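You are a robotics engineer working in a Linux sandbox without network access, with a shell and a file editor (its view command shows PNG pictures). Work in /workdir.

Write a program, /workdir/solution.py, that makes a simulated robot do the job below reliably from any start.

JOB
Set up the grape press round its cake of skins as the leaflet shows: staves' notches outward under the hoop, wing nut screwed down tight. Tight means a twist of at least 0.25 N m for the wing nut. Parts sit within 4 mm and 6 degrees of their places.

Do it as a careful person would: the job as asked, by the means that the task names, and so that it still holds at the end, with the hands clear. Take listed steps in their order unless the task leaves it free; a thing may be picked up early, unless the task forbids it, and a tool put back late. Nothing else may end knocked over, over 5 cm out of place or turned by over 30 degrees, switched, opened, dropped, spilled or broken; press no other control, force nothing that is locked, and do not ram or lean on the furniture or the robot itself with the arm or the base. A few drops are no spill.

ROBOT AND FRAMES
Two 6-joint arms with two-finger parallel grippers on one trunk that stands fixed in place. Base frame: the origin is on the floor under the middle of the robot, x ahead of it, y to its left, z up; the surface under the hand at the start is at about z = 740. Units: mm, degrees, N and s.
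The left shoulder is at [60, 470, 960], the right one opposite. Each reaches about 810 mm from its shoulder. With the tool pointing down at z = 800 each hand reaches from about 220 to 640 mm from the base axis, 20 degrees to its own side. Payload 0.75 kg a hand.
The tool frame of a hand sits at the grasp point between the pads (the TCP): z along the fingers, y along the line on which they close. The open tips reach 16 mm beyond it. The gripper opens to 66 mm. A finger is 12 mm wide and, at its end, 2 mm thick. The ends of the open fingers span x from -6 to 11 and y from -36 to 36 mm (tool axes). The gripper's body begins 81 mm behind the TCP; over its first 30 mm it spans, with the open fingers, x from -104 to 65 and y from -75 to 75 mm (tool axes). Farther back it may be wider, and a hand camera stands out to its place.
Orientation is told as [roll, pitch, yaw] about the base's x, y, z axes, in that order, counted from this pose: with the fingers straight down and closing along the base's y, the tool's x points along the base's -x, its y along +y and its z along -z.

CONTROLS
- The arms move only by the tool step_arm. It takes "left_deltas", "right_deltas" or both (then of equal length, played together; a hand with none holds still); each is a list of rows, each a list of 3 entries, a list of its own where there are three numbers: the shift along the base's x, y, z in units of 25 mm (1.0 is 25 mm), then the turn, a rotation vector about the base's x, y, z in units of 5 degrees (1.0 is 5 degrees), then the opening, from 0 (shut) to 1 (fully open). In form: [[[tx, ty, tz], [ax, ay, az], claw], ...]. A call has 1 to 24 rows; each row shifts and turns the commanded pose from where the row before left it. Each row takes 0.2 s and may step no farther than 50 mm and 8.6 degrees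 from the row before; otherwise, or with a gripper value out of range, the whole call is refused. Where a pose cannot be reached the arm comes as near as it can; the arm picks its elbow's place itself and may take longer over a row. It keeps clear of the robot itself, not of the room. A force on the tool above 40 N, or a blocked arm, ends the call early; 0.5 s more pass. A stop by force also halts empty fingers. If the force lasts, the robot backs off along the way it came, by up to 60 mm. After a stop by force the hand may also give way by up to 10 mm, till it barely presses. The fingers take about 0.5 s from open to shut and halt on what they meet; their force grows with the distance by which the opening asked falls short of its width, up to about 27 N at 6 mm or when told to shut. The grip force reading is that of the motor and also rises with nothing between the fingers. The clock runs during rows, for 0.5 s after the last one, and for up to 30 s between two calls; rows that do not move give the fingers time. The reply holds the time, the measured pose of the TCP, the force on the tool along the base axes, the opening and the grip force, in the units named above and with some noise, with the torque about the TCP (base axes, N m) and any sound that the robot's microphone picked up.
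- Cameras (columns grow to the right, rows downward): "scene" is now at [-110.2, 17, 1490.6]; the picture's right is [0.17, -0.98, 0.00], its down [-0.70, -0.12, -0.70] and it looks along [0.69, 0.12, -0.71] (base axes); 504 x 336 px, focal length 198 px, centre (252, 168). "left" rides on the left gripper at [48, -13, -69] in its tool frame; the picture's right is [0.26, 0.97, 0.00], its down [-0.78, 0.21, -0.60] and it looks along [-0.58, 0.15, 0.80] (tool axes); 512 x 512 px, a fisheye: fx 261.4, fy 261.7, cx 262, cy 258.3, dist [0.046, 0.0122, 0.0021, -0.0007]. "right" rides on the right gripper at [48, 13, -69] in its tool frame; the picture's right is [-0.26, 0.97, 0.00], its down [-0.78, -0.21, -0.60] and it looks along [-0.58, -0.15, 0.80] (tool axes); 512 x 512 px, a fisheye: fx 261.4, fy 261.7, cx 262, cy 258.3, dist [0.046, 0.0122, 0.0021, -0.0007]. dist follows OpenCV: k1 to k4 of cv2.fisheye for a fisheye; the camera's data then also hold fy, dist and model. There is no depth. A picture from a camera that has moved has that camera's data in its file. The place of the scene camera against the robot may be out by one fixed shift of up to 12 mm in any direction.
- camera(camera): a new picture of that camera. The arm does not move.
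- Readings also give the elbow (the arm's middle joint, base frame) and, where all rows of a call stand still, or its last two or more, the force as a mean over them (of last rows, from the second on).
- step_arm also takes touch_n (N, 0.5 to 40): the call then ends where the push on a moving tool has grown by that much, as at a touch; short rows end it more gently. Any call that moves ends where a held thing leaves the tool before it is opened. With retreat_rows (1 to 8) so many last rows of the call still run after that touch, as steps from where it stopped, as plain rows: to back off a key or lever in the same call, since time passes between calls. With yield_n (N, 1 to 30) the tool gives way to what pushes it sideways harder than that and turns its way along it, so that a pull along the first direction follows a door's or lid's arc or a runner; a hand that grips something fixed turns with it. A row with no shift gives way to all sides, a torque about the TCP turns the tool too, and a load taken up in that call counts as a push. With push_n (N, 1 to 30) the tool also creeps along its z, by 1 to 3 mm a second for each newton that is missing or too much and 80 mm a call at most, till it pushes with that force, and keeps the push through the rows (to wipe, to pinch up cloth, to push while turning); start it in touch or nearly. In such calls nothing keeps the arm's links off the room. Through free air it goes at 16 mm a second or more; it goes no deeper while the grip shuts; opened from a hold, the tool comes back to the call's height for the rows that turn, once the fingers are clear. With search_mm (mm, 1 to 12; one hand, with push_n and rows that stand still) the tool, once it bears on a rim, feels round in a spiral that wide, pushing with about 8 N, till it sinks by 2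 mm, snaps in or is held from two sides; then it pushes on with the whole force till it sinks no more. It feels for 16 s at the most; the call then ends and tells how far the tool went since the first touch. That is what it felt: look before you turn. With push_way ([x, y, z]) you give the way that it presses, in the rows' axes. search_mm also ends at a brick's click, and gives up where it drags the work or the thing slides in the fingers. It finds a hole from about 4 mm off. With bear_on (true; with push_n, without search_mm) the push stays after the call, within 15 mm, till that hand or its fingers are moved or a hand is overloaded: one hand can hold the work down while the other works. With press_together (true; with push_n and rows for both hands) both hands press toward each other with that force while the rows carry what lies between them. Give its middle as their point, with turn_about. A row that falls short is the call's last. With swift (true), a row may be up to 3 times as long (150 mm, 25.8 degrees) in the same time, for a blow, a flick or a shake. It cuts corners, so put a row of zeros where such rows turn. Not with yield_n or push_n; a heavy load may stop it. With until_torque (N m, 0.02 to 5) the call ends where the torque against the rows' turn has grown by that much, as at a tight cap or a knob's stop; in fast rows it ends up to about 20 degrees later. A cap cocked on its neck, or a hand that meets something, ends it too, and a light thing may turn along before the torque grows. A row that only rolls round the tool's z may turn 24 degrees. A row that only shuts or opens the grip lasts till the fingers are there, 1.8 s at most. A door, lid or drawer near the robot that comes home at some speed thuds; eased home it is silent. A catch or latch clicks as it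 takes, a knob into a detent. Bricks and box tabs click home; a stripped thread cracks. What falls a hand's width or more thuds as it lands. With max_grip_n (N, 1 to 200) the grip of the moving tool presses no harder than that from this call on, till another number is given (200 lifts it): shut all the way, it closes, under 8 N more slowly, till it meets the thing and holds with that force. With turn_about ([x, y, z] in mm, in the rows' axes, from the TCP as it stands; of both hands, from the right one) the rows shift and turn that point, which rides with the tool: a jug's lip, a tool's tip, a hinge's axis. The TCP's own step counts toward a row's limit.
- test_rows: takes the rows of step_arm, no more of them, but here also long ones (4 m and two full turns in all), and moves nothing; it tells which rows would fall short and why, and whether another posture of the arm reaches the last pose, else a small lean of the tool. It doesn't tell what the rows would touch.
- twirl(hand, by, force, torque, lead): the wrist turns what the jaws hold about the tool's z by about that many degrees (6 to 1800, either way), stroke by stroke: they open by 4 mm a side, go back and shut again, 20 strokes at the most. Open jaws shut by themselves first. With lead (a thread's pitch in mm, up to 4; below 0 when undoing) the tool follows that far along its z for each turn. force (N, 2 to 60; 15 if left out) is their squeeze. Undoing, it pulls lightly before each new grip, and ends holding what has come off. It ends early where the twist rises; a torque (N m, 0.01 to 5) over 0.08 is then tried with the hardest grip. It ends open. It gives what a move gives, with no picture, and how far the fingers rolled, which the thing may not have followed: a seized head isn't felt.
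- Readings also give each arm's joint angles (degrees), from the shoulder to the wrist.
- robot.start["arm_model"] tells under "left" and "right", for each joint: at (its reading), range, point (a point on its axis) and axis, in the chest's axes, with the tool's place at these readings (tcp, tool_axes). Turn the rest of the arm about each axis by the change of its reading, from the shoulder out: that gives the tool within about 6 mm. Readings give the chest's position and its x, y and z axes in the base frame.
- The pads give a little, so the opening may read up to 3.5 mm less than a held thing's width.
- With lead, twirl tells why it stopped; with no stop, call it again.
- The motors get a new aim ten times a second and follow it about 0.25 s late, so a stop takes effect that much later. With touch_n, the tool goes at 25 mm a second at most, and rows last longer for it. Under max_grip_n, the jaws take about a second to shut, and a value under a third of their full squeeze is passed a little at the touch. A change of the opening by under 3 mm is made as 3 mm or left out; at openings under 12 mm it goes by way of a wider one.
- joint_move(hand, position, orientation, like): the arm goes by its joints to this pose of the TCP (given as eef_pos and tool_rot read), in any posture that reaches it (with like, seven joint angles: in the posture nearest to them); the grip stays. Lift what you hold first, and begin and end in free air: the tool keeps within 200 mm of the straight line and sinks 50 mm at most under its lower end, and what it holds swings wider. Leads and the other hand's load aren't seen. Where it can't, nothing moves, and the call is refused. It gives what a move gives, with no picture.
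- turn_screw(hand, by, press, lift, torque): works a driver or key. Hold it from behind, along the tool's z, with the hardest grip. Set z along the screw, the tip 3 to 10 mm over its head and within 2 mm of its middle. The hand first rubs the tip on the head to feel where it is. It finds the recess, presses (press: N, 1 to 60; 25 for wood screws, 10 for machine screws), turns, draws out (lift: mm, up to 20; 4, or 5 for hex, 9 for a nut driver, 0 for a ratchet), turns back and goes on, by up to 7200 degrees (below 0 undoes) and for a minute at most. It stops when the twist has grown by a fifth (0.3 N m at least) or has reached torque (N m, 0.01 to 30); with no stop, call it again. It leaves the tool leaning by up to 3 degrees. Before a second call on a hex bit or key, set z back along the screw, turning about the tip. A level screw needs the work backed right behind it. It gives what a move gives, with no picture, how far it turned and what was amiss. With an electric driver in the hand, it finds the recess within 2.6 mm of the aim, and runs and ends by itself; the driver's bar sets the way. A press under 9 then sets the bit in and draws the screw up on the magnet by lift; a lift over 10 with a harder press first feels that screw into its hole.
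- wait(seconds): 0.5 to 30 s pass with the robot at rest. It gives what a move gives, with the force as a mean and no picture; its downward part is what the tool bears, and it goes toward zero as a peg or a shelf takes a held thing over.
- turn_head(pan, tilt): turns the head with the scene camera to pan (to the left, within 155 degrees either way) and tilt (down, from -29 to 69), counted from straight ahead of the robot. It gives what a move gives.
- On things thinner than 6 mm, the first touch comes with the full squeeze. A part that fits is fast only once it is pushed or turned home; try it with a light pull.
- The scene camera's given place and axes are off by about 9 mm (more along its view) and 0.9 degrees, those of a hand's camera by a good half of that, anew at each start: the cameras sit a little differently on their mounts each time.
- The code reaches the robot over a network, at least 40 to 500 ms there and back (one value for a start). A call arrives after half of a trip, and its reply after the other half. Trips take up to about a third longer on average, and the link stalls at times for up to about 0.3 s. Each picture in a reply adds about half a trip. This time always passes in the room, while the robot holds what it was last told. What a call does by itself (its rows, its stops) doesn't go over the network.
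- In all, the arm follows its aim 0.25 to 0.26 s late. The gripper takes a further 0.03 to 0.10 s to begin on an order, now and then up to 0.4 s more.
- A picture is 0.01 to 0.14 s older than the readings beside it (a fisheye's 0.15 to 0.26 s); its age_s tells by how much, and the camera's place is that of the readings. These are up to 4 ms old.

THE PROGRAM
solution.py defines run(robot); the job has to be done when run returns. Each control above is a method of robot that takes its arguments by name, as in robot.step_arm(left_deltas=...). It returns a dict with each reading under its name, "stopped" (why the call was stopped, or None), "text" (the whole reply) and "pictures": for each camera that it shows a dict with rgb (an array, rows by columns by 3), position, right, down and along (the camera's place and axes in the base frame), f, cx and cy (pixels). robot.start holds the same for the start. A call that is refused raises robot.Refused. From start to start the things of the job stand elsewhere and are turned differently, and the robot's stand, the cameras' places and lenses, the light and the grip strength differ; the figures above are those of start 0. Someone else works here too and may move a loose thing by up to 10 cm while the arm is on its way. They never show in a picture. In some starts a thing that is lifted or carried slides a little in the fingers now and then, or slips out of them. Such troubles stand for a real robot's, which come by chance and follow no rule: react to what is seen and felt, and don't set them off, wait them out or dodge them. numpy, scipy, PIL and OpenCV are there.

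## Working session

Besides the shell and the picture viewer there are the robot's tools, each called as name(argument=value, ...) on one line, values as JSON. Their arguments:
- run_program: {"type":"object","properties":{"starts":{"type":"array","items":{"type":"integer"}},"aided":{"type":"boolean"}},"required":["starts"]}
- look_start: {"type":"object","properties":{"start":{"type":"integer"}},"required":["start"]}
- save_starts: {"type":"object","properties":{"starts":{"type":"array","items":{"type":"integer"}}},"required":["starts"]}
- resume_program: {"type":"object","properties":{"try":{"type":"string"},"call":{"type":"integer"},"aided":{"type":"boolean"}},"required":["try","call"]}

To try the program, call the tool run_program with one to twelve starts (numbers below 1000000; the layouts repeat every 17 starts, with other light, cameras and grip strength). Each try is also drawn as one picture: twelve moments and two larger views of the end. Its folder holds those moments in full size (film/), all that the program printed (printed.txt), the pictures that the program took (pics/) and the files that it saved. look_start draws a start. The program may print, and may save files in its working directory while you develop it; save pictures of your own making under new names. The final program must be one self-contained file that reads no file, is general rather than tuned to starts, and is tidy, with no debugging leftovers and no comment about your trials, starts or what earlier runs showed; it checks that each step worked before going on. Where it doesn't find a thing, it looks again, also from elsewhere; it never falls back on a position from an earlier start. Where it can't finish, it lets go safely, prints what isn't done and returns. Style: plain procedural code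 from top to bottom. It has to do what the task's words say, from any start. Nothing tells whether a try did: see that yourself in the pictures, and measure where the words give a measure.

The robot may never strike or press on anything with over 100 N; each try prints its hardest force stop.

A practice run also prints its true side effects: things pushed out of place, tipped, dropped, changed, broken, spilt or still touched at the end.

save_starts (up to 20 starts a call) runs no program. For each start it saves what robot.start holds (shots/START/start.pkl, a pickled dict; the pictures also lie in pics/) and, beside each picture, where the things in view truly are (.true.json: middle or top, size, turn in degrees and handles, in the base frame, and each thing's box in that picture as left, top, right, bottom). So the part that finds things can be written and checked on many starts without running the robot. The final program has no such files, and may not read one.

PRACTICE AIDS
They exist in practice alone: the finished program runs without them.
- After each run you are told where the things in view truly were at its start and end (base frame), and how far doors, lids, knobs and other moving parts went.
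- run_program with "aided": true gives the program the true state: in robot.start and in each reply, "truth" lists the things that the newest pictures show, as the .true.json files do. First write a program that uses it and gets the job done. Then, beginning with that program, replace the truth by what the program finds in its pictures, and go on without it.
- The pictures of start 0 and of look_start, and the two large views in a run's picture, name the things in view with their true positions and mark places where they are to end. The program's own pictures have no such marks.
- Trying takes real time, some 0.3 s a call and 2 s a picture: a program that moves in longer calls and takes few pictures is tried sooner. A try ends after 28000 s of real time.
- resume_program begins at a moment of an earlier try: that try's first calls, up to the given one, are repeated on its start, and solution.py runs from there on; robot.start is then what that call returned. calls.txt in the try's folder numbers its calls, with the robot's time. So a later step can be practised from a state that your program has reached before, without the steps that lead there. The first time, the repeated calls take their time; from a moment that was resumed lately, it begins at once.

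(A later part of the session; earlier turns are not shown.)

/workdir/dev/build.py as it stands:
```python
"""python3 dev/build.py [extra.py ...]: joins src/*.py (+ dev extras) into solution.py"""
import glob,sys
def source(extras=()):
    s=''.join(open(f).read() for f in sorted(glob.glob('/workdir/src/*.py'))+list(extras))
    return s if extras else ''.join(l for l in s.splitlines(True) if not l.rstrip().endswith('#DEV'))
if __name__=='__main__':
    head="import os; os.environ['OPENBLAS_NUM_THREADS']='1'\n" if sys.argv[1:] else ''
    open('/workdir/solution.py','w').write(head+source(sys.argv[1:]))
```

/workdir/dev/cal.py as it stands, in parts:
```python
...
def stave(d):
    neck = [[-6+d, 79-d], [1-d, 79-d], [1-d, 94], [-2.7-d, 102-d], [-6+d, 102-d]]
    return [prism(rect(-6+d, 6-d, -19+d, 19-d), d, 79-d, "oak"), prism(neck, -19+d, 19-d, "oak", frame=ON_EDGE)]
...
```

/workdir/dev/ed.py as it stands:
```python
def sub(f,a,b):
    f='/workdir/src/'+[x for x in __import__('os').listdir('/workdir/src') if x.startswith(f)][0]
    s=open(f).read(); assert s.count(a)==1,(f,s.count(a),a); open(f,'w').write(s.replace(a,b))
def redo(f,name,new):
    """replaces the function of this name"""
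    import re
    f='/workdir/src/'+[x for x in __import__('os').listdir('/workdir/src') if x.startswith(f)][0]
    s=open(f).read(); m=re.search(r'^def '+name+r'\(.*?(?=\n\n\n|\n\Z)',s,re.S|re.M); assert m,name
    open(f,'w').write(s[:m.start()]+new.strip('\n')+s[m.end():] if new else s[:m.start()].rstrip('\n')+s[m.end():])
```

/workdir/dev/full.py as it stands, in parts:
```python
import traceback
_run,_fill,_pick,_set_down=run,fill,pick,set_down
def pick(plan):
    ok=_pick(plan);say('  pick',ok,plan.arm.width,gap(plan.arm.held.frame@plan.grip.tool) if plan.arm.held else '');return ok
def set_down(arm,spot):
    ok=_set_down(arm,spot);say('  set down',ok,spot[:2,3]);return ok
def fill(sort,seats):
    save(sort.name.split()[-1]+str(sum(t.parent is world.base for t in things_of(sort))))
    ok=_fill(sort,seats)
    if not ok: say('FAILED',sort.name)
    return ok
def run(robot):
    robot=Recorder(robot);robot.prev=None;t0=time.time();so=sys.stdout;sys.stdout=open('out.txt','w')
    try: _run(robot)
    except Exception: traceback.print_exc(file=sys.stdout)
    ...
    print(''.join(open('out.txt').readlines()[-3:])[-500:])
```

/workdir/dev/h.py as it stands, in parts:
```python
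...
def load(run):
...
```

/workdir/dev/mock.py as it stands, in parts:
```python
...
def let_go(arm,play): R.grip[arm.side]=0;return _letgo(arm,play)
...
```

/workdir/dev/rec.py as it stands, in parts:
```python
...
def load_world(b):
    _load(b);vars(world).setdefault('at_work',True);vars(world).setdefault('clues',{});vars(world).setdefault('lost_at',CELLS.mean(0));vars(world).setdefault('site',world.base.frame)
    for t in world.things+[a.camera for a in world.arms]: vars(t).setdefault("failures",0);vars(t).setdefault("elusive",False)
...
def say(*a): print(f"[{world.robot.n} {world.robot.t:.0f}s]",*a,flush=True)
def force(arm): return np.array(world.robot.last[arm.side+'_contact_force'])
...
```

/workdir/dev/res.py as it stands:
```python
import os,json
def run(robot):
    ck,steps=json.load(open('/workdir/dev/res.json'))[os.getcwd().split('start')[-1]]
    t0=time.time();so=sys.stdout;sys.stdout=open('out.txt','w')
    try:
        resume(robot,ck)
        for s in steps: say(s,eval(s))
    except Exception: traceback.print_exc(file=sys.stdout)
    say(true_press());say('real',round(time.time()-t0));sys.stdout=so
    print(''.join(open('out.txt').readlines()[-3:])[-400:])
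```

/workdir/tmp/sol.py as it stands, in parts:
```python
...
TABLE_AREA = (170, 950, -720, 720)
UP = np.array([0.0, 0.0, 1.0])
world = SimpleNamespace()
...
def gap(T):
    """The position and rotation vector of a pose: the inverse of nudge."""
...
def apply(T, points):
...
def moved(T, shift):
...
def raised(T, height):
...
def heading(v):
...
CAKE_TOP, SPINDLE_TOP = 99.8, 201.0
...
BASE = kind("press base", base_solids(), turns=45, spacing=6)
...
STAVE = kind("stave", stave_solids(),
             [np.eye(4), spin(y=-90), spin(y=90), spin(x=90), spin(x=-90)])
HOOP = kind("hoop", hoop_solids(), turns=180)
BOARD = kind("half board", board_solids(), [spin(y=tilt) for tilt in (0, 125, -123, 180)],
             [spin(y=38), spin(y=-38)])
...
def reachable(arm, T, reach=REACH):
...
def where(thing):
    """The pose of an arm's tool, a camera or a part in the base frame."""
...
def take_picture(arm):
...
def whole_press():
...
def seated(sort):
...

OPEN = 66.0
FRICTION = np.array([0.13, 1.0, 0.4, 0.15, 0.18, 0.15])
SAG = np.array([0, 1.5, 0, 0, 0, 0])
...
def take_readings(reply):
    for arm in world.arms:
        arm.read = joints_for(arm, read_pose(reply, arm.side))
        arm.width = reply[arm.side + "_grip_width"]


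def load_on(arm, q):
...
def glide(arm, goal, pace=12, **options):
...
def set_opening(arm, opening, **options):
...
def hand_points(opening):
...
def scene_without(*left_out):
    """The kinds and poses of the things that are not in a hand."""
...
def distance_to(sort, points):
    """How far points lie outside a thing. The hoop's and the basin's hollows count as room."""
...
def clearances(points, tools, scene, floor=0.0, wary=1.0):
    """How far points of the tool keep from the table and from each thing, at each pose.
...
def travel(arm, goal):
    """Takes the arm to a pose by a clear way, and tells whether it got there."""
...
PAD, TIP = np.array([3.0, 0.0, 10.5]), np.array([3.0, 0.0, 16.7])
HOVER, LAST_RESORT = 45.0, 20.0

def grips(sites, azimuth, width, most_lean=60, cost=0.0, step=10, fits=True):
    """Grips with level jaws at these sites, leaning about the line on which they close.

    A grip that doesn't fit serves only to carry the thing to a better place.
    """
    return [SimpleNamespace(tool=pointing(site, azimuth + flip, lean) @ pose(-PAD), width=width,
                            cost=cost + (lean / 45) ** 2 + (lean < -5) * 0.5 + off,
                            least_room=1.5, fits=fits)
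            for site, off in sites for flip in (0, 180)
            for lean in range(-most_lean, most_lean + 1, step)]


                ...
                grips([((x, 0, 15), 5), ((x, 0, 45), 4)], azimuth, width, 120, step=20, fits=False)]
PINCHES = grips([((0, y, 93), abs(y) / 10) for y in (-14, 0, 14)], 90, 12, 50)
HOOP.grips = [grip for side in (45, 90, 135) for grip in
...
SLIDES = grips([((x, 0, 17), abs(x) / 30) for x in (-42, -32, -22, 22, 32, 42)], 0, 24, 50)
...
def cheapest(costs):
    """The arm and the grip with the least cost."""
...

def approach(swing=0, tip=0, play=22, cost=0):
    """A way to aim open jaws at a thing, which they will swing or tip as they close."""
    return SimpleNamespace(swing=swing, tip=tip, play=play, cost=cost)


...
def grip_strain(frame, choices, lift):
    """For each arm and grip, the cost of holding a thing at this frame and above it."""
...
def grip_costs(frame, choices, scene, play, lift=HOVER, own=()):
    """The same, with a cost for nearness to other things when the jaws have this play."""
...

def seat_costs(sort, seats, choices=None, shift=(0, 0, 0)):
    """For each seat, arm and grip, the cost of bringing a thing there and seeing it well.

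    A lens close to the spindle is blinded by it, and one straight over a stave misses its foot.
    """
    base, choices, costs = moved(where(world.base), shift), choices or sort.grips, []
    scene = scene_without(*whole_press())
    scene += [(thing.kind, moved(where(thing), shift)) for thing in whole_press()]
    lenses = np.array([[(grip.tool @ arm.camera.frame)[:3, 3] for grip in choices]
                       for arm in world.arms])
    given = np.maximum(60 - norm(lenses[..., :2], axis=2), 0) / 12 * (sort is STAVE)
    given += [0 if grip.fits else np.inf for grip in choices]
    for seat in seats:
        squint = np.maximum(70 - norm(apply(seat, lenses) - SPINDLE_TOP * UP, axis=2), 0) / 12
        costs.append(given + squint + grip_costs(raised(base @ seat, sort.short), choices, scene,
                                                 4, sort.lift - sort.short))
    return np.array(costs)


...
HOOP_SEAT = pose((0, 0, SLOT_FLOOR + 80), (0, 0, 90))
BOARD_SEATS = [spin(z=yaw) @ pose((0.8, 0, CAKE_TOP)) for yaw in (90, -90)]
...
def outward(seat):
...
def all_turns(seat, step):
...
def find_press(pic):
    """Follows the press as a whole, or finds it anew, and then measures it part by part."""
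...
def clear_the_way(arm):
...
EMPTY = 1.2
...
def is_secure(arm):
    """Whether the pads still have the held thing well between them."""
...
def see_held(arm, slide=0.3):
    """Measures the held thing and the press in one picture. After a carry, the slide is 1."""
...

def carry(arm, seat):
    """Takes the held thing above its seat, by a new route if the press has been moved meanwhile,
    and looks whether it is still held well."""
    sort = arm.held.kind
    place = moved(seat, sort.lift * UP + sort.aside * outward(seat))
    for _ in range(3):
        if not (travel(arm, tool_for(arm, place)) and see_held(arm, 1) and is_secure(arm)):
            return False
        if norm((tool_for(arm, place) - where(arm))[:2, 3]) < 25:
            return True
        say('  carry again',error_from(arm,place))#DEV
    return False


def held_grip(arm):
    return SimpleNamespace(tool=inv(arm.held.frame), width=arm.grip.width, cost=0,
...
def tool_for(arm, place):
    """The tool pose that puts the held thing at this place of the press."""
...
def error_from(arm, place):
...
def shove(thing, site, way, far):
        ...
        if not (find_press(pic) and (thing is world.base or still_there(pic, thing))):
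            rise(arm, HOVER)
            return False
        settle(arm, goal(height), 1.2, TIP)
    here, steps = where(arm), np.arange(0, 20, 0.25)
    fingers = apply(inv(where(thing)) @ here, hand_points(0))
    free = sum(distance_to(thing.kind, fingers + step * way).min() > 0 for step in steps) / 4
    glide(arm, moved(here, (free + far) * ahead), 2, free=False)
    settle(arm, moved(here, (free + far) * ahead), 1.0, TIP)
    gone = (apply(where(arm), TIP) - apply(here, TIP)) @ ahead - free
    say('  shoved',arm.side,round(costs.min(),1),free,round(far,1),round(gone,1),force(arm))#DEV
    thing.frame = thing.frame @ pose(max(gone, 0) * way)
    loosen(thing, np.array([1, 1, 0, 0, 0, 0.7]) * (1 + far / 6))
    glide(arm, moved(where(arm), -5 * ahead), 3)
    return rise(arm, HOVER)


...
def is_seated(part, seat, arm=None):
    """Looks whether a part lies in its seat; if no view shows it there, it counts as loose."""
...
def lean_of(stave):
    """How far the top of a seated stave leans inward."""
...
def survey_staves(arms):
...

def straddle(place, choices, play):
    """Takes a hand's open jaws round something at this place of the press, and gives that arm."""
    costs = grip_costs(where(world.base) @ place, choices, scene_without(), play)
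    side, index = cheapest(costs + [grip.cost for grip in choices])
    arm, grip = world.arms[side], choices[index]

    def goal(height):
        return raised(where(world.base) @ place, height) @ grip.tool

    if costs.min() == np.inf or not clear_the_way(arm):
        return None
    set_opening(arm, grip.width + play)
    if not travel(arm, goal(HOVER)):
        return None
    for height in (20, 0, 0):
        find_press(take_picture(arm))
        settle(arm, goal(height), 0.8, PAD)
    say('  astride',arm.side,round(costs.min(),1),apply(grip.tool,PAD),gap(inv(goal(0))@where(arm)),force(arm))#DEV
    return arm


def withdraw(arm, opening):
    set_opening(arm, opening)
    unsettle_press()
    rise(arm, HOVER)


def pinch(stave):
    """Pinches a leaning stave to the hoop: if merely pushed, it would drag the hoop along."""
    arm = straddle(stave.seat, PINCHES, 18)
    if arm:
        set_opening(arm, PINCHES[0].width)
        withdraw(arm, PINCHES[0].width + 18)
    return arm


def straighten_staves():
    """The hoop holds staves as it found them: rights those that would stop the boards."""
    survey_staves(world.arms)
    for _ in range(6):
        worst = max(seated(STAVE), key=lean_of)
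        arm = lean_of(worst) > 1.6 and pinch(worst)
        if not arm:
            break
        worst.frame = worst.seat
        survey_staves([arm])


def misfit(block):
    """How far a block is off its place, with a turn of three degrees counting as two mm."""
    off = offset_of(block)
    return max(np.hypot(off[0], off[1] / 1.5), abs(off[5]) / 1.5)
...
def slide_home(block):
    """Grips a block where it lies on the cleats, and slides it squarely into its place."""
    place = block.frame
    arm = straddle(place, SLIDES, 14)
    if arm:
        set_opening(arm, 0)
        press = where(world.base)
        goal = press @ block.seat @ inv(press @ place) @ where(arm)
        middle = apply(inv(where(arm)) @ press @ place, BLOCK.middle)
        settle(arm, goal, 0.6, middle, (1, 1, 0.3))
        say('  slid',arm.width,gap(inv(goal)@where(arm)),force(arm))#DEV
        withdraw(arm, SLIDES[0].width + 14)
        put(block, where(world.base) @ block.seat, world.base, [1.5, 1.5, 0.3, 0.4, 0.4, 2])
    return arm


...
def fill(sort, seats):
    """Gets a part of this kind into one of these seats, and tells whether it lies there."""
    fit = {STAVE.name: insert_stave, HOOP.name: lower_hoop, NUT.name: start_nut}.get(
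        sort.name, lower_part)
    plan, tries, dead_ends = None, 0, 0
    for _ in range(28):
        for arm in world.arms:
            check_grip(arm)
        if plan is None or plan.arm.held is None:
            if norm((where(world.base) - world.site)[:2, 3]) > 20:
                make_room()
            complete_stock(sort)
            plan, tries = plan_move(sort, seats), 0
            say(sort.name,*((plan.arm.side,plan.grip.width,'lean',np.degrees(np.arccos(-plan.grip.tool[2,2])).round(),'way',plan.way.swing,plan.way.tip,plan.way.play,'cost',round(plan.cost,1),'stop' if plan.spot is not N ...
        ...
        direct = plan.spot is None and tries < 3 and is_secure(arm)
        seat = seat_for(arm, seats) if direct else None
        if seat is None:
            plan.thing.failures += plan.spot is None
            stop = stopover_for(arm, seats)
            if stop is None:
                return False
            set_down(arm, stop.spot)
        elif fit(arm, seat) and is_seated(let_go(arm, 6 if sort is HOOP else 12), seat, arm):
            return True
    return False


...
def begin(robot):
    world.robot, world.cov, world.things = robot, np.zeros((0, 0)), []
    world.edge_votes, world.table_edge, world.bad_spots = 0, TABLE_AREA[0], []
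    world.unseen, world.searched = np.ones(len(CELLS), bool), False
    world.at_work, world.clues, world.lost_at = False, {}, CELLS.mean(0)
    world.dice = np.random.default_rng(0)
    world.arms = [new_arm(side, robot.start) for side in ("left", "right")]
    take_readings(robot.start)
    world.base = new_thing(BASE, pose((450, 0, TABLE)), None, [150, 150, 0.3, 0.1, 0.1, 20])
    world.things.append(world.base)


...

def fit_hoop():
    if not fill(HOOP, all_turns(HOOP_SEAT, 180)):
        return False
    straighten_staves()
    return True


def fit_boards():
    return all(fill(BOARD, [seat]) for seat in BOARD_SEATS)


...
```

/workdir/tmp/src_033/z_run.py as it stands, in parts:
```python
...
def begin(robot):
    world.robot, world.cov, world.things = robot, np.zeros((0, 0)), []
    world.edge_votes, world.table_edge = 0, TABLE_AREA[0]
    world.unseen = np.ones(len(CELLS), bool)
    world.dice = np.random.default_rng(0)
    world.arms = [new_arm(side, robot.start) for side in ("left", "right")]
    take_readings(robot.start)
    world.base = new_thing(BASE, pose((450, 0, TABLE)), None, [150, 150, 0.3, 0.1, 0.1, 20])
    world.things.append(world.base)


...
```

```bash
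cd /workdir; awk '/^\[(33[0-9]|3[4-9][0-9]) /' runs/044_start95/out.txt | cut -c1-200; cd dev; python3 lg.py 044:95 348 360 | cut -c1-150; python3 lg.py 044:95 380 389 | cut -c1-150; awk '/^\[(2[0-3][0-9]) /' ../runs/044_start96/out.txt | cut -c1-200; python3 lg.py 044:96 220 226 | cut -c1-150
```

```text
[343 791s] stave left 38 lean 120.0 way 0 0 22 cost 25.9 stop [240.8 374.6 746.4]
[360 829s]   pick True 37.6 [ 0.5  0.4  2.1  1.   0.3 -3.4]
[367 853s]   before release [ 0.6  0.2 -0.4  0.  -0.   0. ] [ 0.7 -0.4  1.9]
[370 856s]   set down True [287.1  -9.8]
[370 856s] stave right 38 lean 50.0 way 0 0 22 cost 5.5  [296.8 -59.  746.1]
[390 887s]   pick True 37.3 [ 0.4  0.5  1.8  2.4 -0.2 -1.3]
348 l 4 o60 w 59.7 [233.1, 378.4, 775.7] [-1.9, 0.8, 2.1]   
349 cam l
350 l 3 o60 w 59.7 [232.8, 379.6, 758.1] [-2.0, 2.0, 2.0]   
351 cam l
352 l 2 o60 w 59.7 [233.9, 378.5, 755.5] [4.7, -1.6, 15.8]   
353 l 2 o60 w 59.4 [233.9, 378.5, 755.5] [4.0, -1.2, 20.8]   
354 l 2 o60 w 59.4 [233.9, 378.5, 755.4] [4.6, -3.3, 20.6]   
355 l 2 o60 w 59.4 [234.1, 378.2, 755.5] [6.5, -3.1, 27.8]   
356 l 2 o60 w 59.1 [234.1, 378.1, 755.4] [5.4, -1.1, 24.1]   
357 l 3 o0 w 37.6 [228.5, 371.2, 754.8] [-1.5, -8.3, 25.4]   
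358 l 3 o0 w 37.6 [228.5, 371.3, 754.8] [-1.8, -8.6, 25.9]   
359 l 7 o0 w 37.6 [228.4, 376.6, 795.5] [-0.9, 0.2, -2.6]   
360 cam l
380 r 3 o60 w 59.7 [297.8, -87.5, 754.3] [-2.2, -2.2, 2.2]   
381 cam r
382 r 2 o60 w 59.4 [298.3, -87.9, 751.7] [-3.6, -4.9, 6.5]   
383 r 2 o60 w 59.1 [298.7, -87.8, 751.7] [-4.7, -9.8, 9.8]   
384 r 2 o60 w 59.1 [298.8, -87.6, 751.7] [-4.1, -7.7, 9.0]   
385 r 2 o60 w 58.7 [298.9, -87.8, 751.7] [-5.8, -10.6, 13.0]   
386 r 2 o60 w 58.7 [299.1, -87.7, 751.7] [-5.3, -11.3, 16.0]   
387 r 3 o0 w 37.3 [302.5, -86.8, 751.2] [-1.6, -4.1, 8.2]   
388 r 3 o0 w 37.3 [302.6, -86.7, 751.1] [-1.5, -4.0, 8.0]   
389 r 7 o0 w 37.3 [298.0, -85.7, 790.5] [2.5, 2.8, -4.3]   
[228 741s] stave left 7 lean 40.0 way 0 0 22 cost 2.7  [515.4 370.4 790.8]
220 cam r
221 r 24 o66 w 65.5 [316.4, -443.2, 1091.0] [2.5, 0.3, 1.1]   
222 r 7 o66 w 65.5 [255.7, -440.4, 1094.7] [2.4, 0.3, 2.1]   
223 l 16 o66 w 66.0 [379.0, 560.0, 901.3] [-2.5, -12.9, 10.0]   
224 l 3 o66 w 66.0 [378.9, 559.9, 900.9] [-0.9, -11.9, 9.8]   
225 cam l
226 l 13 o66 w 66.0 [228.4, 528.4, 902.4] [2.8, 0.8, -0.2]   
```

```bash
cd /workdir/dev; cat > e48.py <<'E'
from ed import *
# contact guard
sub('e','OPEN = 66.0\n','OPEN, BORNE = 66.0, 11.0\n')
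sub('e','''        arm.width = reply[arm.side + "_grip_width"]
''','''        arm.width = reply[arm.side + "_grip_width"]
        arm.borne = reply[arm.side + "_contact_force"][2] > BORNE
''')
redo('e','settle','''
def settle(arm, goal, slack=1.0, point=(0, 0, 0), weights=(1, 1, 1), firm=False):
    """Goes to a pose near by, and corrects until the point of the tool is within the slack.

    Unless it is to be firm, the hand doesn't press on when it has come down on something.
    """
    for _ in range(5):
        here = where(arm)
        off = (apply(goal, point) - apply(here, point)) * weights
        if norm(off) < slack and norm(gap(inv(here) @ goal)[3:]) < max(0.7, slack / 2):
            return True
        if (arm.borne and off[2] < 0 and not firm) or glide(arm, goal):
            return False
    return False
''')
sub('i','settle(arm, moved(here, (free + far) * ahead), 1.0, TIP)','settle(arm, moved(here, (free + far) * ahead), 1.0, TIP, firm=True)')
sub('j','settle(arm, goal, 0.6, middle, (1, 1, 0.3))','settle(arm, goal, 0.6, middle, (1, 1, 0.3), firm=True)')
# pinches keep off the lugs
sub('g','''def grips(sites, azimuth, width, most_lean=60, cost=0.0, step=10, fits=True):''','''def grips(sites, azimuth, width, most_lean=60, cost=0.0, step=10, fits=True, least_room=1.5):''')
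sub('g','''                            least_room=1.5, fits=fits)''','''                            least_room=least_room, fits=fits)''')
sub('g','PINCHES = grips([((0, y, 93), abs(y) / 10) for y in (-14, 0, 14)], 90, 12, 50)',
 'PINCHES = grips([((0, y, 94), abs(y) / 10) for y in (-18, -9, 0, 9, 18)], 90, 12, 50, least_room=3)')
# setbacks
sub('g','''def approach(swing=0''','''def setback_costs(choices):
    """For each arm and grip, a cost for the failures with them at the step now in work."""
    return np.array([[sum((arm is other) * (1 + 2 * (grip is used)) for other, used in world.setbacks)
                      for grip in choices] for arm in world.arms])


def approach(swing=0''')
redo('g','seat_costs','''
def waiting_place(sort, seat, share=1.0):
    """Where a part is first brought: over its seat, and by this share of its way outward."""
    return moved(seat, sort.lift * UP + share * sort.aside * outward(seat))


def seat_costs(sort, seats, choices=None, shift=(0, 0, 0)):
    """For each seat, arm and grip, the cost of bringing a thing there and seeing it well.

    A lens close to the spindle is blinded by it, and one straight over a stave misses its foot.
    """
    base, choices, costs = moved(where(world.base), shift), choices or sort.grips, []
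    scene = scene_without(*whole_press())
    scene += [(thing.kind, moved(where(thing), shift)) for thing in whole_press()]
    lenses = np.array([[(grip.tool @ arm.camera.frame)[:3, 3] for grip in choices]
                       for arm in world.arms])
    given = np.maximum(60 - norm(lenses[..., :2], axis=2), 0) / 12 * (sort is STAVE)
    given += setback_costs(choices) + [0 if grip.fits else np.inf for grip in choices]
    for seat in seats:
        squint = np.maximum(70 - norm(apply(seat, lenses) - SPINDLE_TOP * UP, axis=2), 0) / 12
        far, near = (np.isinf(grip_strain(base @ waiting_place(sort, seat, share), choices, 0))
                     for share in (1, 0.5))
        costs.append(given + squint + np.where(far, np.where(near, np.inf, 3), 0) + grip_costs(
            raised(base @ seat, sort.short), choices, scene, 4, sort.lift - sort.short))
    return np.array(costs)
''')
redo('i','carry','''
def carry(arm, seat):
    """Takes the held thing above its seat, by a new route if the press has been moved meanwhile,
    and looks whether it is still held well."""
    places = [waiting_place(arm.held.kind, seat, share) for share in (1, 0.75, 0.5)]
    for _ in range(3):
        place = next((place for place in places if reachable(arm, tool_for(arm, place))), places[0])
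        if not (travel(arm, tool_for(arm, place)) and see_held(arm, 1) and is_secure(arm)):
            say('  carry failed',reachable(arm,tool_for(arm,place)),arm.width)#DEV
            return False
        if norm((tool_for(arm, place) - where(arm))[:2, 3]) < 25:
            return True
        say('  carry again',error_from(arm,place))#DEV
    return False
''')
redo('j','straddle','''
def straddle(place, choices, play):
    """Takes a hand's open jaws round something at this place of the press, and gives that arm."""
    costs = grip_costs(where(world.base) @ place, choices, scene_without(), play)
    side, index = cheapest(costs + setback_costs(choices) + [grip.cost for grip in choices])
    arm, grip = world.arms[side], choices[index]

    def goal(height):
        return raised(where(world.base) @ place, height) @ grip.tool

    def comes_down(height):
        if not find_press(take_picture(arm)):
            return False
        settle(arm, goal(height), 0.8, PAD)
        return not arm.borne and norm(apply(goal(height), PAD) - apply(where(arm), PAD)) < 3

    if costs.min() == np.inf or not clear_the_way(arm):
        return None
    set_opening(arm, grip.width + play)
    if travel(arm, goal(HOVER)):
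        if all(comes_down(height) for height in (20, 0, 0)):
            say('  astride',arm.side,round(costs.min(),1),apply(grip.tool,PAD),gap(inv(goal(0))@where(arm)),force(arm))#DEV
            return arm
        say('  NOT ASTRIDE',arm.side,apply(grip.tool,PAD),gap(inv(goal(0))@where(arm)),force(arm))#DEV
        withdraw(arm, grip.width + play)
    world.setbacks.append((arm, grip))
    return None
''')
redo('j','pinch','''
def pinch(stave):
    """Pinches a leaning stave to the hoop: if merely pushed, it would drag the hoop along."""
    arm = straddle(stave.seat, PINCHES, 18) or straddle(stave.seat, PINCHES, 18)
    if arm:
        set_opening(arm, PINCHES[0].width)
        withdraw(arm, PINCHES[0].width + 18)
        stave.frame = stave.seat
    return arm
''')
redo('j','straighten_staves','''
def straighten_staves():
    """The hoop holds staves as it found them: rights those that would stop the boards.

    Tells whether any had to be touched.
    """
    survey_staves(world.arms)
    for done in range(6):
        leaning = [stave for stave in seated(STAVE) if lean_of(stave) > 1.6]
        arm = next(filter(None, map(pinch, sorted(leaning, key=lean_of, reverse=True))), None)
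        if not arm:
            return bool(done or leaning)
        survey_staves([arm])
    return True
''')
sub('j','''    arm = straddle(place, SLIDES, 14)
''','''    arm = straddle(place, SLIDES, 14) or straddle(place, SLIDES, 14)
''')
sub('j','''    plan, tries, dead_ends = None, 0, 0
''','''    plan, tries, dead_ends, world.setbacks = None, 0, 0, []
''')
sub('j','''        elif fit(arm, seat) and is_seated(let_go(arm, 6 if sort is HOOP else 12), seat, arm):
            return True
    return False''','''        elif not fit(arm, seat):
            world.setbacks += [(arm, plan.grip)] * (arm.width > EMPTY)
        elif is_seated(let_go(arm, 6 if sort is HOOP else 12), seat, arm):
            world.setbacks = []
            return True
    return False''')
redo('z','fit_hoop','''
def fit_hoop():
    for _ in range(3):
        if not fill(HOOP, all_turns(HOOP_SEAT, 180)):
            return False
        hoop = seated(HOOP)[0]
        if not straighten_staves() or is_seated(hoop, hoop.seat):
            return True
    return False
''')
sub('z','world.edge_votes, world.table_edge, world.bad_spots = 0, TABLE_AREA[0], []','world.edge_votes, world.table_edge = 0, TABLE_AREA[0]\n    world.bad_spots, world.setbacks = [], []')
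s=open('rec.py').read().replace("vars(world).setdefault('at_work',True);","vars(world).setdefault('at_work',True);world.setbacks=[];[vars(a).setdefault('borne',False) for a in world.arms];");open('rec.py','w').write(s)
E
python3 e48.py; grep -n "contact_force" mock.py | cut -c1-200; cat > t1.py <<'E'
from h import *
world.robot=SimpleNamespace(n=0,t=0,truth=None)
for d in sorted(glob.glob('/workdir/runs/04[49]_*/ck_board0.pkl')):
    n,b=pickle.load(open(d,'rb'));load_world(b);o=[]
    for st in sorted(seated(STAVE),key=lambda t:heading(t.seat[:3,3])):
        c=grip_costs(where(world.base)@st.seat,PINCHES,scene_without(),18)+[g.cost for g in PINCHES];s,i=cheapest(c)
        o.append(f"{c.min():.1f}({apply(PINCHES[i].tool,PAD)[1]:.0f})")
    c=seat_costs(BOARD,BOARD_SEATS)
    print(d.split('/')[3],*o,'| boards',(c+[g.cost for g in BOARD.grips]).min(2).ravel(),np.isfinite(c).sum(2).ravel())
E
python3 t1.py
```

```text
044_start100 2.0(0) 3.9(-18) 1.9(0) 2.3(0) 2.0(0) 4.4(18) 2.0(0) 2.0(0) | boards [ 4.5  4.3 10.5  3.5] [4 4 1 6]
044_start89 2.4(0) 4.7(-18) 2.0(0) 3.7(0) 3.4(0) inf(-18) 2.1(0) 2.0(0) | boards [6.2 inf inf 4.5] [2 0 0 5]
044_start90 2.0(0) inf(-18) 4.1(0) inf(-18) 2.1(0) inf(-18) 2.9(0) 2.0(0) | boards [4.3 inf 6.7 inf] [4 0 3 0]
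044_start91 2.0(0) 4.0(-18) 1.9(0) 2.4(0) 3.3(0) inf(-18) 2.0(0) 2.0(0) | boards [6.7 3.8 inf 4.2] [1 7 0 4]
044_start93 2.0(0) 4.1(-18) 2.0(0) 2.3(0) 2.0(0) 4.4(18) 2.0(0) 2.0(0) | boards [3.6 4.8 4.2 3.7] [7 7 5 7]
044_start94 2.9(0) 5.2(-18) 2.3(0) inf(-18) 2.6(0) inf(-18) 2.3(0) 2.1(0) | boards [5.4 inf inf 4.7] [3 0 0 4]
044_start95 2.0(0) inf(-18) 3.1(0) 2.8(0) 2.0(0) 4.6(18) 2.1(0) 2.0(0) | boards [4.3 inf 7.1 5.4] [4 0 2 3]
044_start96 1.9(0) 4.4(-18) 1.9(0) 2.0(0) 2.8(0) 4.7(18) 2.0(0) 2.0(0) | boards [inf 4.1 inf 4.2] [0 3 0 4]
044_start97 2.1(0) 4.0(-18) 2.0(0) 2.9(0) 2.3(0) 5.1(18) 2.0(0) 2.0(0) | boards [4.5 6.1 9.2 4.3] [6 2 1 5]
044_start98 1.9(0) 3.8(-18) 1.9(0) 2.2(0) 4.3(0) inf(-18) 2.0(0) 2.0(0) | boards [inf 3.9 inf 3.6] [0 5 0 6]
049_start105 2.7(0) 4.2(-18) 2.0(0) 4.4(0) 2.3(0) 5.8(18) 2.0(0) 2.0(0) | boards [5.2 6.4 inf 4.2] [3 3 0 4]
049_start106 2.4(0) 4.3(-18) 2.0(0) 3.6(0) 3.3(0) inf(-18) 2.1(0) 2.0(0) | boards [6.1 inf inf 4.5] [2 0 0 4]
049_start107 2.0(0) inf(-18) 3.9(0) inf(-18) 2.1(0) 4.5(18) 2.9(0) 2.0(0) | boards [4.1 inf 6.2 inf] [5 0 3 0]
049_start108 2.0(0) 4.1(-18) 1.9(0) 2.4(0) 3.5(0) inf(-18) 2.0(0) 2.0(0) | boards [6.6 3.8 inf 3.7] [1 6 0 5]
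049_start109 2.0(0) 4.0(-18) 2.0(0) 4.3(0) 4.1(0) inf(-18) 2.0(0) 2.0(0) | boards [inf 4.  inf 4.1] [0 5 0 4]
049_start110 2.0(0) 4.0(-18) 2.0(0) 2.3(0) 2.0(0) 4.0(18) 2.0(0) 2.0(0) | boards [4.1 4.8 6.7 3.9] [5 5 3 5]
049_start111 2.8(0) inf(-18) 2.2(0) inf(-18) 2.6(0) inf(-18) 2.1(0) 2.0(0) | boards [5.5 5.7 inf 4.5] [4 2 0 5]
049_start112 2.0(0) inf(-18) inf(-18) 3.4(0) 2.5(0) inf(-18) inf(-18) 2.0(0) | boards [5.1 inf 6.6 5.6] [1 0 1 3]
049_start113 1.9(0) 4.0(-18) 1.9(0) 2.0(0) 3.1(0) inf(-18) 2.0(0) 2.0(0) | boards [inf 4.2 inf 3.6] [0 4 0 5]
049_start114 2.1(0) 4.2(-18) 2.0(0) 2.9(0) 2.3(0) 5.4(18) 2.0(0) 2.0(0) | boards [4.4 9.4 9.7 4. ] [5 1 1 5]
049_start115 1.9(0) 4.0(-18) 1.9(0) 2.2(0) 4.1(0) 5.3(18) 2.0(0) 2.0(0) | boards [inf 4.1 inf 3.6] [0 4 0 5]
```

```bash
cd /workdir/dev; cat > e49.py <<'E'
from ed import *
sub('g','PINCHES = grips([((0, y, 94), abs(y) / 10) for y in (-18, -9, 0, 9, 18)], 90, 12, 50, least_room=3)',
 '''PINCHES = grips([((0, y, 93), abs(y) / 10) for y in (-9, 0, 9)], 90, 12, 50)
LUG_PINCHES = grips([((11.6, 0, 93), 0)], 90, 35, 50, step=5)''')
sub('g','''def grips(sites, azimuth, width, most_lean=60, cost=0.0, step=10, fits=True, least_room=1.5):''','''def grips(sites, azimuth, width, most_lean=60, cost=0.0, step=10, fits=True):''')
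sub('g','''                            least_room=least_room, fits=fits)''','''                            least_room=1.5, fits=fits)''')
redo('j','pinch','''
def pinch(stave):
    """Pinches a leaning stave to the hoop: if merely pushed, it would drag the hoop along."""
    choices = LUG_PINCHES if abs(outward(stave.seat) @ HOOP_SEAT[:3, 0]) > 0.9 else PINCHES
    arm = straddle(stave.seat, choices, 18) or straddle(stave.seat, choices, 18)
    if arm:
        set_opening(arm, choices[0].width)
        withdraw(arm, choices[0].width + 18)
        stave.frame = stave.seat
    return arm
''')
E
python3 e49.py; cat > t1.py <<'E'
from h import *
world.robot=SimpleNamespace(n=0,t=0,truth=None)
for d in sorted(glob.glob('/workdir/runs/04[49]_*/ck_board0.pkl')):
    n,b=pickle.load(open(d,'rb'));load_world(b);o=[]
    for st in sorted(seated(STAVE),key=lambda t:heading(t.seat[:3,3])):
        P=LUG_PINCHES if abs(outward(st.seat) @ HOOP_SEAT[:3, 0]) > 0.9 else PINCHES
        c=grip_costs(where(world.base)@st.seat,P,scene_without(),18)+[g.cost for g in P];s,i=cheapest(c)
        o.append(f"{c.min():.1f}{'L'*(P is LUG_PINCHES)}")
    print(d.split('/')[3],*o)
E
python3 t1.py
```

```text
044_start100 2.0 2.0L 2.0 2.3 2.0 2.0L 2.0 2.0
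044_start89 2.4 2.0L 2.0 3.7 3.6 2.6L 2.2 2.0
044_start90 2.0 3.8L 4.1 inf 2.1 2.0L 2.9 2.0
044_start91 2.0 2.0L 2.0 2.5 3.5 2.6L 2.0 2.0
044_start93 2.0 2.0L 2.0 2.4 2.0 2.0L 2.0 2.0
044_start94 2.9 2.0L 2.4 inf 2.6 2.2L 2.3 2.1
044_start95 2.0 2.3L 3.1 2.9 2.0 2.0L 2.1 2.0
044_start96 2.0 2.0L 2.0 2.0 3.0 2.1L 2.2 2.0
044_start97 2.1 2.0L 2.0 2.9 2.3 2.0L 2.0 2.0
044_start98 2.0 2.0L 2.0 2.3 4.3 2.2L 2.2 2.0
049_start105 2.7 2.0L 2.0 4.8 2.4 2.1L 2.0 2.0
049_start106 2.4 2.0L 2.0 3.7 3.6 2.6L 2.1 2.0
049_start107 2.0 3.8L 4.0 inf 2.1 2.0L 2.9 2.0
049_start108 2.0 2.0L 2.0 2.5 3.5 2.7L 2.0 2.0
049_start109 2.1 2.0L 2.0 4.5 4.2 2.9L 2.0 2.0
049_start110 2.0 2.0L 2.0 2.4 2.0 2.0L 2.0 2.0
049_start111 3.0 2.0L 2.2 inf 2.6 2.2L 2.2 2.0
049_start112 2.0 2.4L inf 3.6 2.5 2.6L inf 2.0
049_start113 2.0 2.0L 2.0 2.0 3.1 2.1L 2.2 2.0
049_start114 2.2 2.0L 2.0 3.0 2.3 2.0L 2.0 2.0
049_start115 2.0 2.0L 2.0 2.3 4.1 2.2L 2.2 2.0
```

```bash
cd /workdir/dev; cat mkck.py; python3 mkck.py 049:112 510; ls ../runs/049_start112/*.pkl | tail -4; cat > res.json <<'E'
{"112":["049_start112/ck_510.pkl",["pinch(max([s for s in seated(STAVE) if abs(s.seat[1,3])>55],key=lean_of)) is not None","straighten_staves()","is_seated(seated(HOOP)[0],seated(HOOP)[0].seat)","fit_boards()"]],
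 "106":["049_start106/ck_board0.pkl",["fit_boards()"]]}
E
cd ..; python3 dev/build.py dev/rec.py dev/full.py dev/res.py
```

```text
"""mkck.py run n: a checkpoint from the log, just before picture n+1"""
from h import *
L=load(sys.argv[1]);n=int(sys.argv[2])
b=next(e[2] for e in L if e[0]=='world' and e[1]['n']==n and e[2])
open(f"/workdir/runs/{sys.argv[1].replace(':','_start')}/ck_{n}.pkl",'wb').write(pickle.dumps((n,b)))
../runs/049_start112/ck_stave5.pkl
../runs/049_start112/ck_stave6.pkl
../runs/049_start112/ck_stave7.pkl
../runs/049_start112/log.pkl
```

resume_program(try="049_start112", call=510, aided=true)

```text
start 112: the program ran to its end; ended at 1322 s after 149 calls; force stops 0; side effects: press base is still touched; picture: runs/050_start112/film.png
truly, at the start (base frame, mm): press base middle [483.0, 46.0, 840.0], turned -170.0 degrees; oak stave middle [242.0, 374.0, 746.0], turned 4.0 degrees; oak stave middle [315.0, 32.0, 791.0], turned -85.0 degrees; oak stave middle [439.0, 460.0, 791.0], turned 95.0 degrees; oak stave middle [323.0, 434.0, 791.0], turned -77.0 degrees; oak stave middle [512.0, 400.0, 791.0], turned -155.0 degrees; oak stave middle [655.0, 226.0, 791.0], turned -158.0 degrees; oak stave middle [525.0, 194.0, 791.0], turned -69.0 degrees; oak stave middle [490.0, 245.0, 791.0], turned 154.0 degrees; iron hoop middle [312.0, -224.0, 749.0], turned -94.0 degrees; half board middle [513.0, -165.0, 760.0], turned 1.0 degrees; dark block middle [535.0, -481.0, 752.0], turned -7.0 degrees; half board middle [506.0, -320.0, 760.0], turned 86.0 degrees; dark block middle [302.0, -371.0, 752.0], turned -21.0 degrees; pressure plate middle [311.0, -478.0, 750.0], turned 179.0 degrees; wing nut middle [543.0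, 267.0, 757.0], turned 74.0 degrees
truly, at the end (base frame, mm): press base middle [483.0, 46.0, 840.0], turned -170.0 degrees; oak stave middle [423.0, 36.0, 817.0], turned -171.0 degrees; oak stave middle [533.0, 11.0, 817.0], turned -35.0 degrees; oak stave middle [473.0, 106.0, 817.0], turned 99.0 degrees; oak stave middle [434.0, 82.0, 817.0], turned 144.0 degrees; oak stave middle [544.0, 56.0, 817.0], turned 9.0 degrees; oak stave middle [448.0, -4.0, 817.0], turned -126.0 degrees; oak stave middle [494.0, -14.0, 817.0], turned -80.0 degrees; oak stave middle [519.0, 96.0, 817.0], turned 55.0 degrees; iron hoop middle [484.0, 46.0, 855.0], turned 99.0 degrees; half board middle [489.0, 20.0, 860.0], turned -80.0 degrees; dark block middle [535.0, -481.0, 752.0], turned -7.0 degrees; half board middle [478.0, 73.0, 860.0], turned 99.0 degrees; dark block middle [302.0, -371.0, 752.0], turned -21.0 degrees; pressure plate middle [311.0, -478.0, 750.0], turned 179.0 degrees; wing nut middle [543.0, 267.0, 757.0], turned 74.0 degrees
[659 1321s] fit_boards() True
[659 1321s] base [483.  46.] -170.0 est[0.1 0.9] 61/0 61/0 61/0 61/0 62/0 61/0 61/0 62/0 hoop(1.0,-0.2,115,-1,0) board(1.4,-26.6,120,0,0) board(-0.2,27.5,120,-1,0)
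[659 1321s] real 225
```

resume_program(try="049_start106", call=500, aided=true)

```text
start 106: the program ran to its end; ended at 1145 s after 87 calls; force stops 1, the hardest at 40 N; side effects: none; picture: runs/051_start106/film.png
truly, at the start (base frame, mm): press base middle [500.0, -39.0, 840.0], turned 79.0 degrees; oak stave middle [323.0, 92.0, 791.0], turned -154.0 degrees; oak stave middle [400.0, 113.0, 791.0], turned 60.0 degrees; oak stave middle [519.0, 334.0, 791.0], turned -25.0 degrees; oak stave middle [411.0, 438.0, 791.0], turned -169.0 degrees; oak stave middle [452.0, 367.0, 791.0], turned 86.0 degrees; oak stave middle [511.0, 216.0, 791.0], turned 175.0 degrees; oak stave middle [319.0, 388.0, 791.0], turned 159.0 degrees; oak stave middle [648.0, 126.0, 791.0], turned 63.0 degrees; iron hoop middle [385.0, -287.0, 749.0], turned -87.0 degrees; half board middle [606.0, -224.0, 760.0], turned -86.0 degrees; dark block middle [505.0, -333.0, 752.0], turned 87.0 degrees; half board middle [614.0, -323.0, 760.0], turned -67.0 degrees; dark block middle [599.0, -432.0, 752.0], turned -138.0 degrees; pressure plate middle [423.0, -488.0, 750.0], turned -9.0 degrees; wing nut middle [619.0, 194.0, 757.0], turned -107.0 degrees
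truly, at the end (base frame, mm): press base middle [500.0, -39.0, 840.0], turned 79.0 degrees; oak stave middle [560.0, -50.0, 817.0], turned -11.0 degrees; oak stave middle [534.0, -89.0, 817.0], turned -56.0 degrees; oak stave middle [550.0, -5.0, 817.0], turned 34.0 degrees; oak stave middle [488.0, -99.0, 817.0], turned -101.0 degrees; oak stave middle [450.0, -74.0, 817.0], turned -145.0 degrees; oak stave middle [465.0, 11.0, 817.0], turned 124.0 degrees; oak stave middle [511.0, 21.0, 817.0], turned 80.0 degrees; oak stave middle [440.0, -28.0, 817.0], turned 169.0 degrees; iron hoop middle [501.0, -39.0, 855.0], turned -101.0 degrees; half board middle [496.0, -66.0, 860.0], turned -100.0 degrees; dark block middle [505.0, -333.0, 752.0], turned 87.0 degrees; half board middle [504.0, -11.0, 860.0], turned 79.0 degrees; dark block middle [599.0, -432.0, 752.0], turned -138.0 degrees; pressure plate middle [423.0, -488.0, 750.0], turned -9.0 degrees; wing nut middle [619.0, 194.0, 757.0], turned -107.0 degrees
[587 1144s] fit_boards() True
[587 1144s] base [500. -39.] 79.0 est[ 2.2 -5.3] 61/0 60/0 60/0 61/0 61/0 61/0 61/0 61/0 hoop(1.0,0.2,115,0,0) board(1.2,-27.3,120,1,0) board(-1.4,28.2,120,0,0)
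[587 1144s] real 127
```

```bash
cd /workdir; for d in runs/05[01]_*; do echo $d; cut -c1-220 $d/out.txt | tail -42; done
```

```text
runs/050_start112
[526 1075s]   astride left 1.7 [11.6  0.  93. ] [-0.1  0.3 -0.2  0.2 -0.1 -0. ] [ 4.2 -4.  -1.6]
[529 1080s] pinch(max([s for s in seated(STAVE) if abs(s.seat[1,3])>55],key=lean_of)) is not None True
[539 1109s]   leans 0 [ 2.1  1.8  0.2 -0.1  0.1 -2.9  0.3  0.4] -0.0/0 0.2/1 -0.0/0 0.2/0 -0.0/0 0.2/0 -0.0/0 0.0/0
[554 1137s]   astride left 1.6 [ 0.  0. 93.] [ 0.1  0.7  0.  -0.1 -0.2 -0.2] [-2.7  3.6  1. ]
[560 1148s]   leans 0 [ 0.2  1.5  0.3 -0.1  0.  -0.1 -2.4  0.4] -0.0/0 0.2/1 -0.0/0 0.2/0 -0.6/0 0.2/0 -0.0/0 0.0/0
[560 1148s] straighten_staves() True
[563 1153s]   seated? [ 0.2 -0.8 -0.4  0.1  0.1 -0.5] ('true-base', array([  1.,   0., 115.]), 99.0, 0, 'est', array([  0.7,   0.2, 114.6]))
[563 1153s] is_seated(seated(HOOP)[0],seated(HOOP)[0].seat) True
[563 1153s] checkpoint board0
[563 1153s] half board right 14 lean 10.0 way 0 0 22 cost 10.4 stop [ 507.2 -320.2  758.8]
[579 1187s]   pick True 13.0 [ 0.3 -0.1 -0.1  0.2 -0.1 -0.2]
[587 1202s]   before release [-0.7  0.3 -0.7  0.1 -0.1 -0.2] [1.1 0.3 2.1]
[590 1206s]   set down True [321.4 -56.3]
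[590 1206s] half board left 14 lean 40.0 way 0 0 22 cost 4.1  [325.7 -30.1 759. ]
[608 1236s]   pick True 13.0 [-1.1  0.2  0.5 -0.1 -0.1  0.9]
[615 1249s]   aligned [-1.4 -0.8 35.8 -0.1 -0.1  0.2] [-3.   5.6 -0.8] [-0.8  0.2  0.2  0.  -0.   0.2]
[617 1252s]   lower 23 [-1.   0.  24.6] [-0.9 -0.  24.8 -0.2  0.   0.1] [ 0.2 -0.3  0.7]
[619 1255s]   lower 11 [ 0.3 -0.1 11.7] [ 0.2 -0.3 11.1  0.2  0.2 -0.1] [ 0.1 -1.3  1.6]
[621 1259s]   lower -1 [-0.3  0.   1.4] [-0.3 -0.   1.4 -0.2  0.3 -0.1] [-0.3 -1.5  1.8]
[624 1263s]   seated? [-0.2  0.3  0.8 -0.7 -0.   0.1] ('true-base', array([ -5.,  26., 120.]), 99.0, 0, 'est', array([ -4.9,  26.8, 119.7]))
[624 1263s] checkpoint board1
[624 1263s] half board right 14 lean 30.0 way 0 0 22 cost 6.2  [ 513.9 -164.1  759.3]
[643 1294s]   pick True 13.0 [ 0.9 -0.2  0.   0.1  0.2  0.2]
[650 1306s]   aligned [-0.9 -0.3 36.5  0.  -0.1 -0.2] [-4.6 -7.5 -1.6] [ 1.1 -0.2 -0.1 -0.1  0.4  0.1]
[652 1309s]   lower 23 [-2.   0.1 23.2] [-1.9 -0.3 23.   0.  -0.4 -0.5] [0.7 0.3 0.9]
[654 1312s]   lower 11 [-0.1  0.4 13. ] [-0.1  0.7 13.   0.   0.4 -0.6] [ 5.3  9.5 -2.1]
[656 1316s]   lower -1 [-0.2  2.5  0.7] [-0.5  1.7  0.4  0.   0.2 -0.2] [0.4 3.6 8.5]
[659 1321s]   seated? [-0.2  1.5  0.3  0.5  0.3 -0.6] ('true-base', array([  6., -26., 120.]), -80.0, 0, 'est', array([  6.1, -26.8, 119.2]))
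[659 1321s] fit_boards() True
[659 1321s] base [483.  46.] -170.0 est[0.1 0.9] 61/0 61/0 61/0 61/0 62/0 61/0 61/0 62/0 hoop(1.0,-0.2,115,-1,0) board(1.4,-26.6,120,0,0) board(-0.2,27.5,120,-1,0)
[659 1321s] real 225
runs/051_start106
[500 0s] checkpoint board0
[500 0s] half board right 14 lean 10.0 way 0 0 22 cost 14.4 stop [ 615.6 -329.1  759.2]
[513 1022s]   pick True 13.2 [ 1.2 -0.1 -1.1 -0.1  0.1 -0. ]
[519 1035s]   before release [-0.9  0.2  0.3 -0.3  0.2 -0.4] [-3.5 -3.3  1.6]
[522 1038s]   set down True [ 332.5 -167.2]
[522 1038s] half board left 14 lean 40.0 way 0 0 22 cost 7.8  [ 352.8 -150.   759. ]
[539 1068s]   pick True 13.2 [ 0.4  0.1 -0.5  0.5 -0.2  0.8]
[548 1082s]   aligned [-1.9  0.1 35.6 -0.   0.1 -0. ] [-4.   4.5 -0.5] [ 0.7  0.2 -0.4  0.1 -0.   0.1]
[550 1085s]   lower 23 [-2.   0.4 22.5] [-2.2  0.5 22.6  0.2  0.1  0. ] [ 0.2 -0.3  1.6]
[552 1088s]   lower 11 [0.3 1.1 9.3] [-0.1  1.1  9.1  0.3  0.2 -0.1] [-0.5  0.   0.2]
[554 1091s]   lower -1 [0.5 0.6 1.3] [ 0.2  0.4  1.4 -0.5 -0.  -0.4] [-3.6  6.8  3.1]
[557 1095s]   seated? [ 0.4  0.7  1.5 -0.8 -0.1 -0.1] ('true-base', array([  4.,  28., 120.]), 79.0, 0, 'est', array([  4.6,  27.5, 120.4]))
[557 1095s] checkpoint board1
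[557 1095s] half board right 14 lean 30.0 way 0 0 22 cost 5.5  [ 608.6 -230.   759.2]
[574 1124s]   pick True 13.2 [-0.5 -0.1 -0.4 -0.4  0.  -0.2]
[578 1131s]   aligned [-1.1 -0.1 36.4  0.2  0.1  0. ] [-4.6 -6.6 -1.1] [-0.4 -0.2 -0.7 -0.7 -0.  -0.2]
[580 1134s]   lower 23 [-2.4 -0.6 23. ] [-2.2 -0.4 23.8  0.   0.  -0.2] [-0.5 -0.7  0.7]
[582 1137s]   lower 11 [-0.9  0.3 12.5] [-0.6  0.7 11.7 -0.1  0.3 -0.2] [-0.7  0.8  2. ]
[584 1140s]   lower -1 [-0.5  1.2  0.9] [-0.3  1.4  1.   0.2  0.1  0.2] [-1.3 -2.2  3.3]
[587 1144s]   seated? [ 0.   1.4  0.4  0.4  0.5 -0.1] ('true-base', array([ -4., -27., 120.]), -100.0, 0, 'est', array([ -3.6, -27.3, 119.4]))
[587 1144s] fit_boards() True
[587 1144s] base [500. -39.] 79.0 est[ 2.2 -5.3] 61/0 60/0 60/0 61/0 61/0 61/0 61/0 61/0 hoop(1.0,0.2,115,0,0) board(1.2,-27.3,120,1,0) board(-1.4,28.2,120,0,0)
[587 1144s] real 127
```

```bash
cd /workdir/dev; python3 lg.py 049:106 1 500 | grep -i -n "stopped\|force" | cut -c1-260; grep -n "entry" ../runs/049_start106/out.txt | cut -c1-200; cat > t1.py <<'E'
from h import *
L=load('050:112');world.robot=SimpleNamespace(n=0,t=0,truth=None)
W={k['n']:r for n,k,r in L if n=='world' and r}
for n in sorted(W)[-5:]:
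    load_world(W[n]);arm=world.arms[1];sc=scene_without()
    P=hand_points(arm.width);r=clearances(P,where(arm)[None],sc).ravel()
    d=distance_to(BASE,apply(inv(where(world.base))@where(arm),P));i=d.argmin()
    print(n,arm.width,[(s.name,x.round(1)) for (s,_),x in zip(sc,r) if x<6],d[i].round(1),P[i],apply(inv(where(world.base))@where(arm),P[i]))
E
python3 t1.py
```

```text
328:328 l 3 o0 w 10.2 [456.0, 367.6, 841.3] [-0.2, -0.1, 0.0] stopped in row 1 (left hand): the force on the tool passed its limit at 40 N (the readings are from after the stop); the commanded pose is now the measured one  
8:[94 244s]   entry 1 1 [ 0.2 -4.8 12.9] [0.2 0.2 9.3] [0.3 2.1 7.7] [ 8.8  5.5 -3.7] 3.3 1.4 felt 1.4 True [ 0.2 -0.7  1.1]
13:[124 305s]   entry -1 1 [-0.3  3.2 12.2] [-0.4 -0.9  9.3] [ 0.1 -2.2  7.1] [ 7.9 -6.8 -3.5] 3.6 0.6 felt 0.6 True [-0.3  0.5  0.2]
22:[179 422s]   entry 1 1 [-0.3 -5.2 12.1] [-0.4  1.   9.2] [0.3 3.  8.9] [ 6.5  4.2 -1.8] 4.9 1.3 felt 1.3 True [-0.6 -0.9  0.7]
27:[211 477s]   entry -1 1 [-1.3  5.1 12. ] [-0.8 -0.4  8.7] [-0.3 -1.8  7.2] [ 5.3 -5.5 -2.4] 1.7 felt 1.7 True [0.4 1.  1. ]
36:[267 581s]   entry 1 1 [-1.4 -5.1 12.3] [-0.2  0.3 10.1] [0.2 2.2 8.5] [-2.7 -3.7  0.1] 2.5 felt 2.5 True [ 0.1 -0.9  1.3]
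43:[304 651s]   entry -1 1 [-1.9  6.5 11.9] [-1.9  3.5 12.1] [-1.2 -1.  11.1] [-3.7  3.8  1.9] 4.2 -0.2 felt -0.2 True [ 0.4 -0.1  0.4]
50:[343 728s]   entry 1 1 [-0.9 -4.1 12. ] [-1.2  0.7  8.5] [-0.3  2.9  7.9] [ 5.7 -9.  -1.9] 4.6 0.5 felt 0.5 True [-0.3  0.5  0.1]
59:[407 836s]   entry -1 1 [-1.9  5.4 12. ] [-0.9 -0.8 10.4] [-0.3 -2.9  8.2] [ 4.7  5.1 -1.6] 6.4 0.6 felt 0.6 True [-0.6 -3.   0.6]
653 13.0 [('press base', np.float64(2.0))] 3.4 [-17.5  26.5 -25. ] [-10.8  -0.2 179.1]
654 13.0 [('press base', np.float64(1.9))] 3.3 [-17.5  26.5 -25. ] [-10.7  -0.1 179.2]
655 13.0 [('press base', np.float64(1.2)), ('stave', np.float64(5.6))] 1.9 [-13.7  22.1 -16.7] [ -8.4  -4.1 157.8]
656 13.0 [('press base', np.float64(1.5)), ('stave', np.float64(5.5)), ('half board', np.float64(-0.5))] 2.4 [-13.7  22.1 -16.7] [ -9.   -3.9 157.4]
658 20.0 [('press base', np.float64(1.2))] 1.5 [-9.3 20.3 -4.1] [ -6.9  -5.7 190.5]
```

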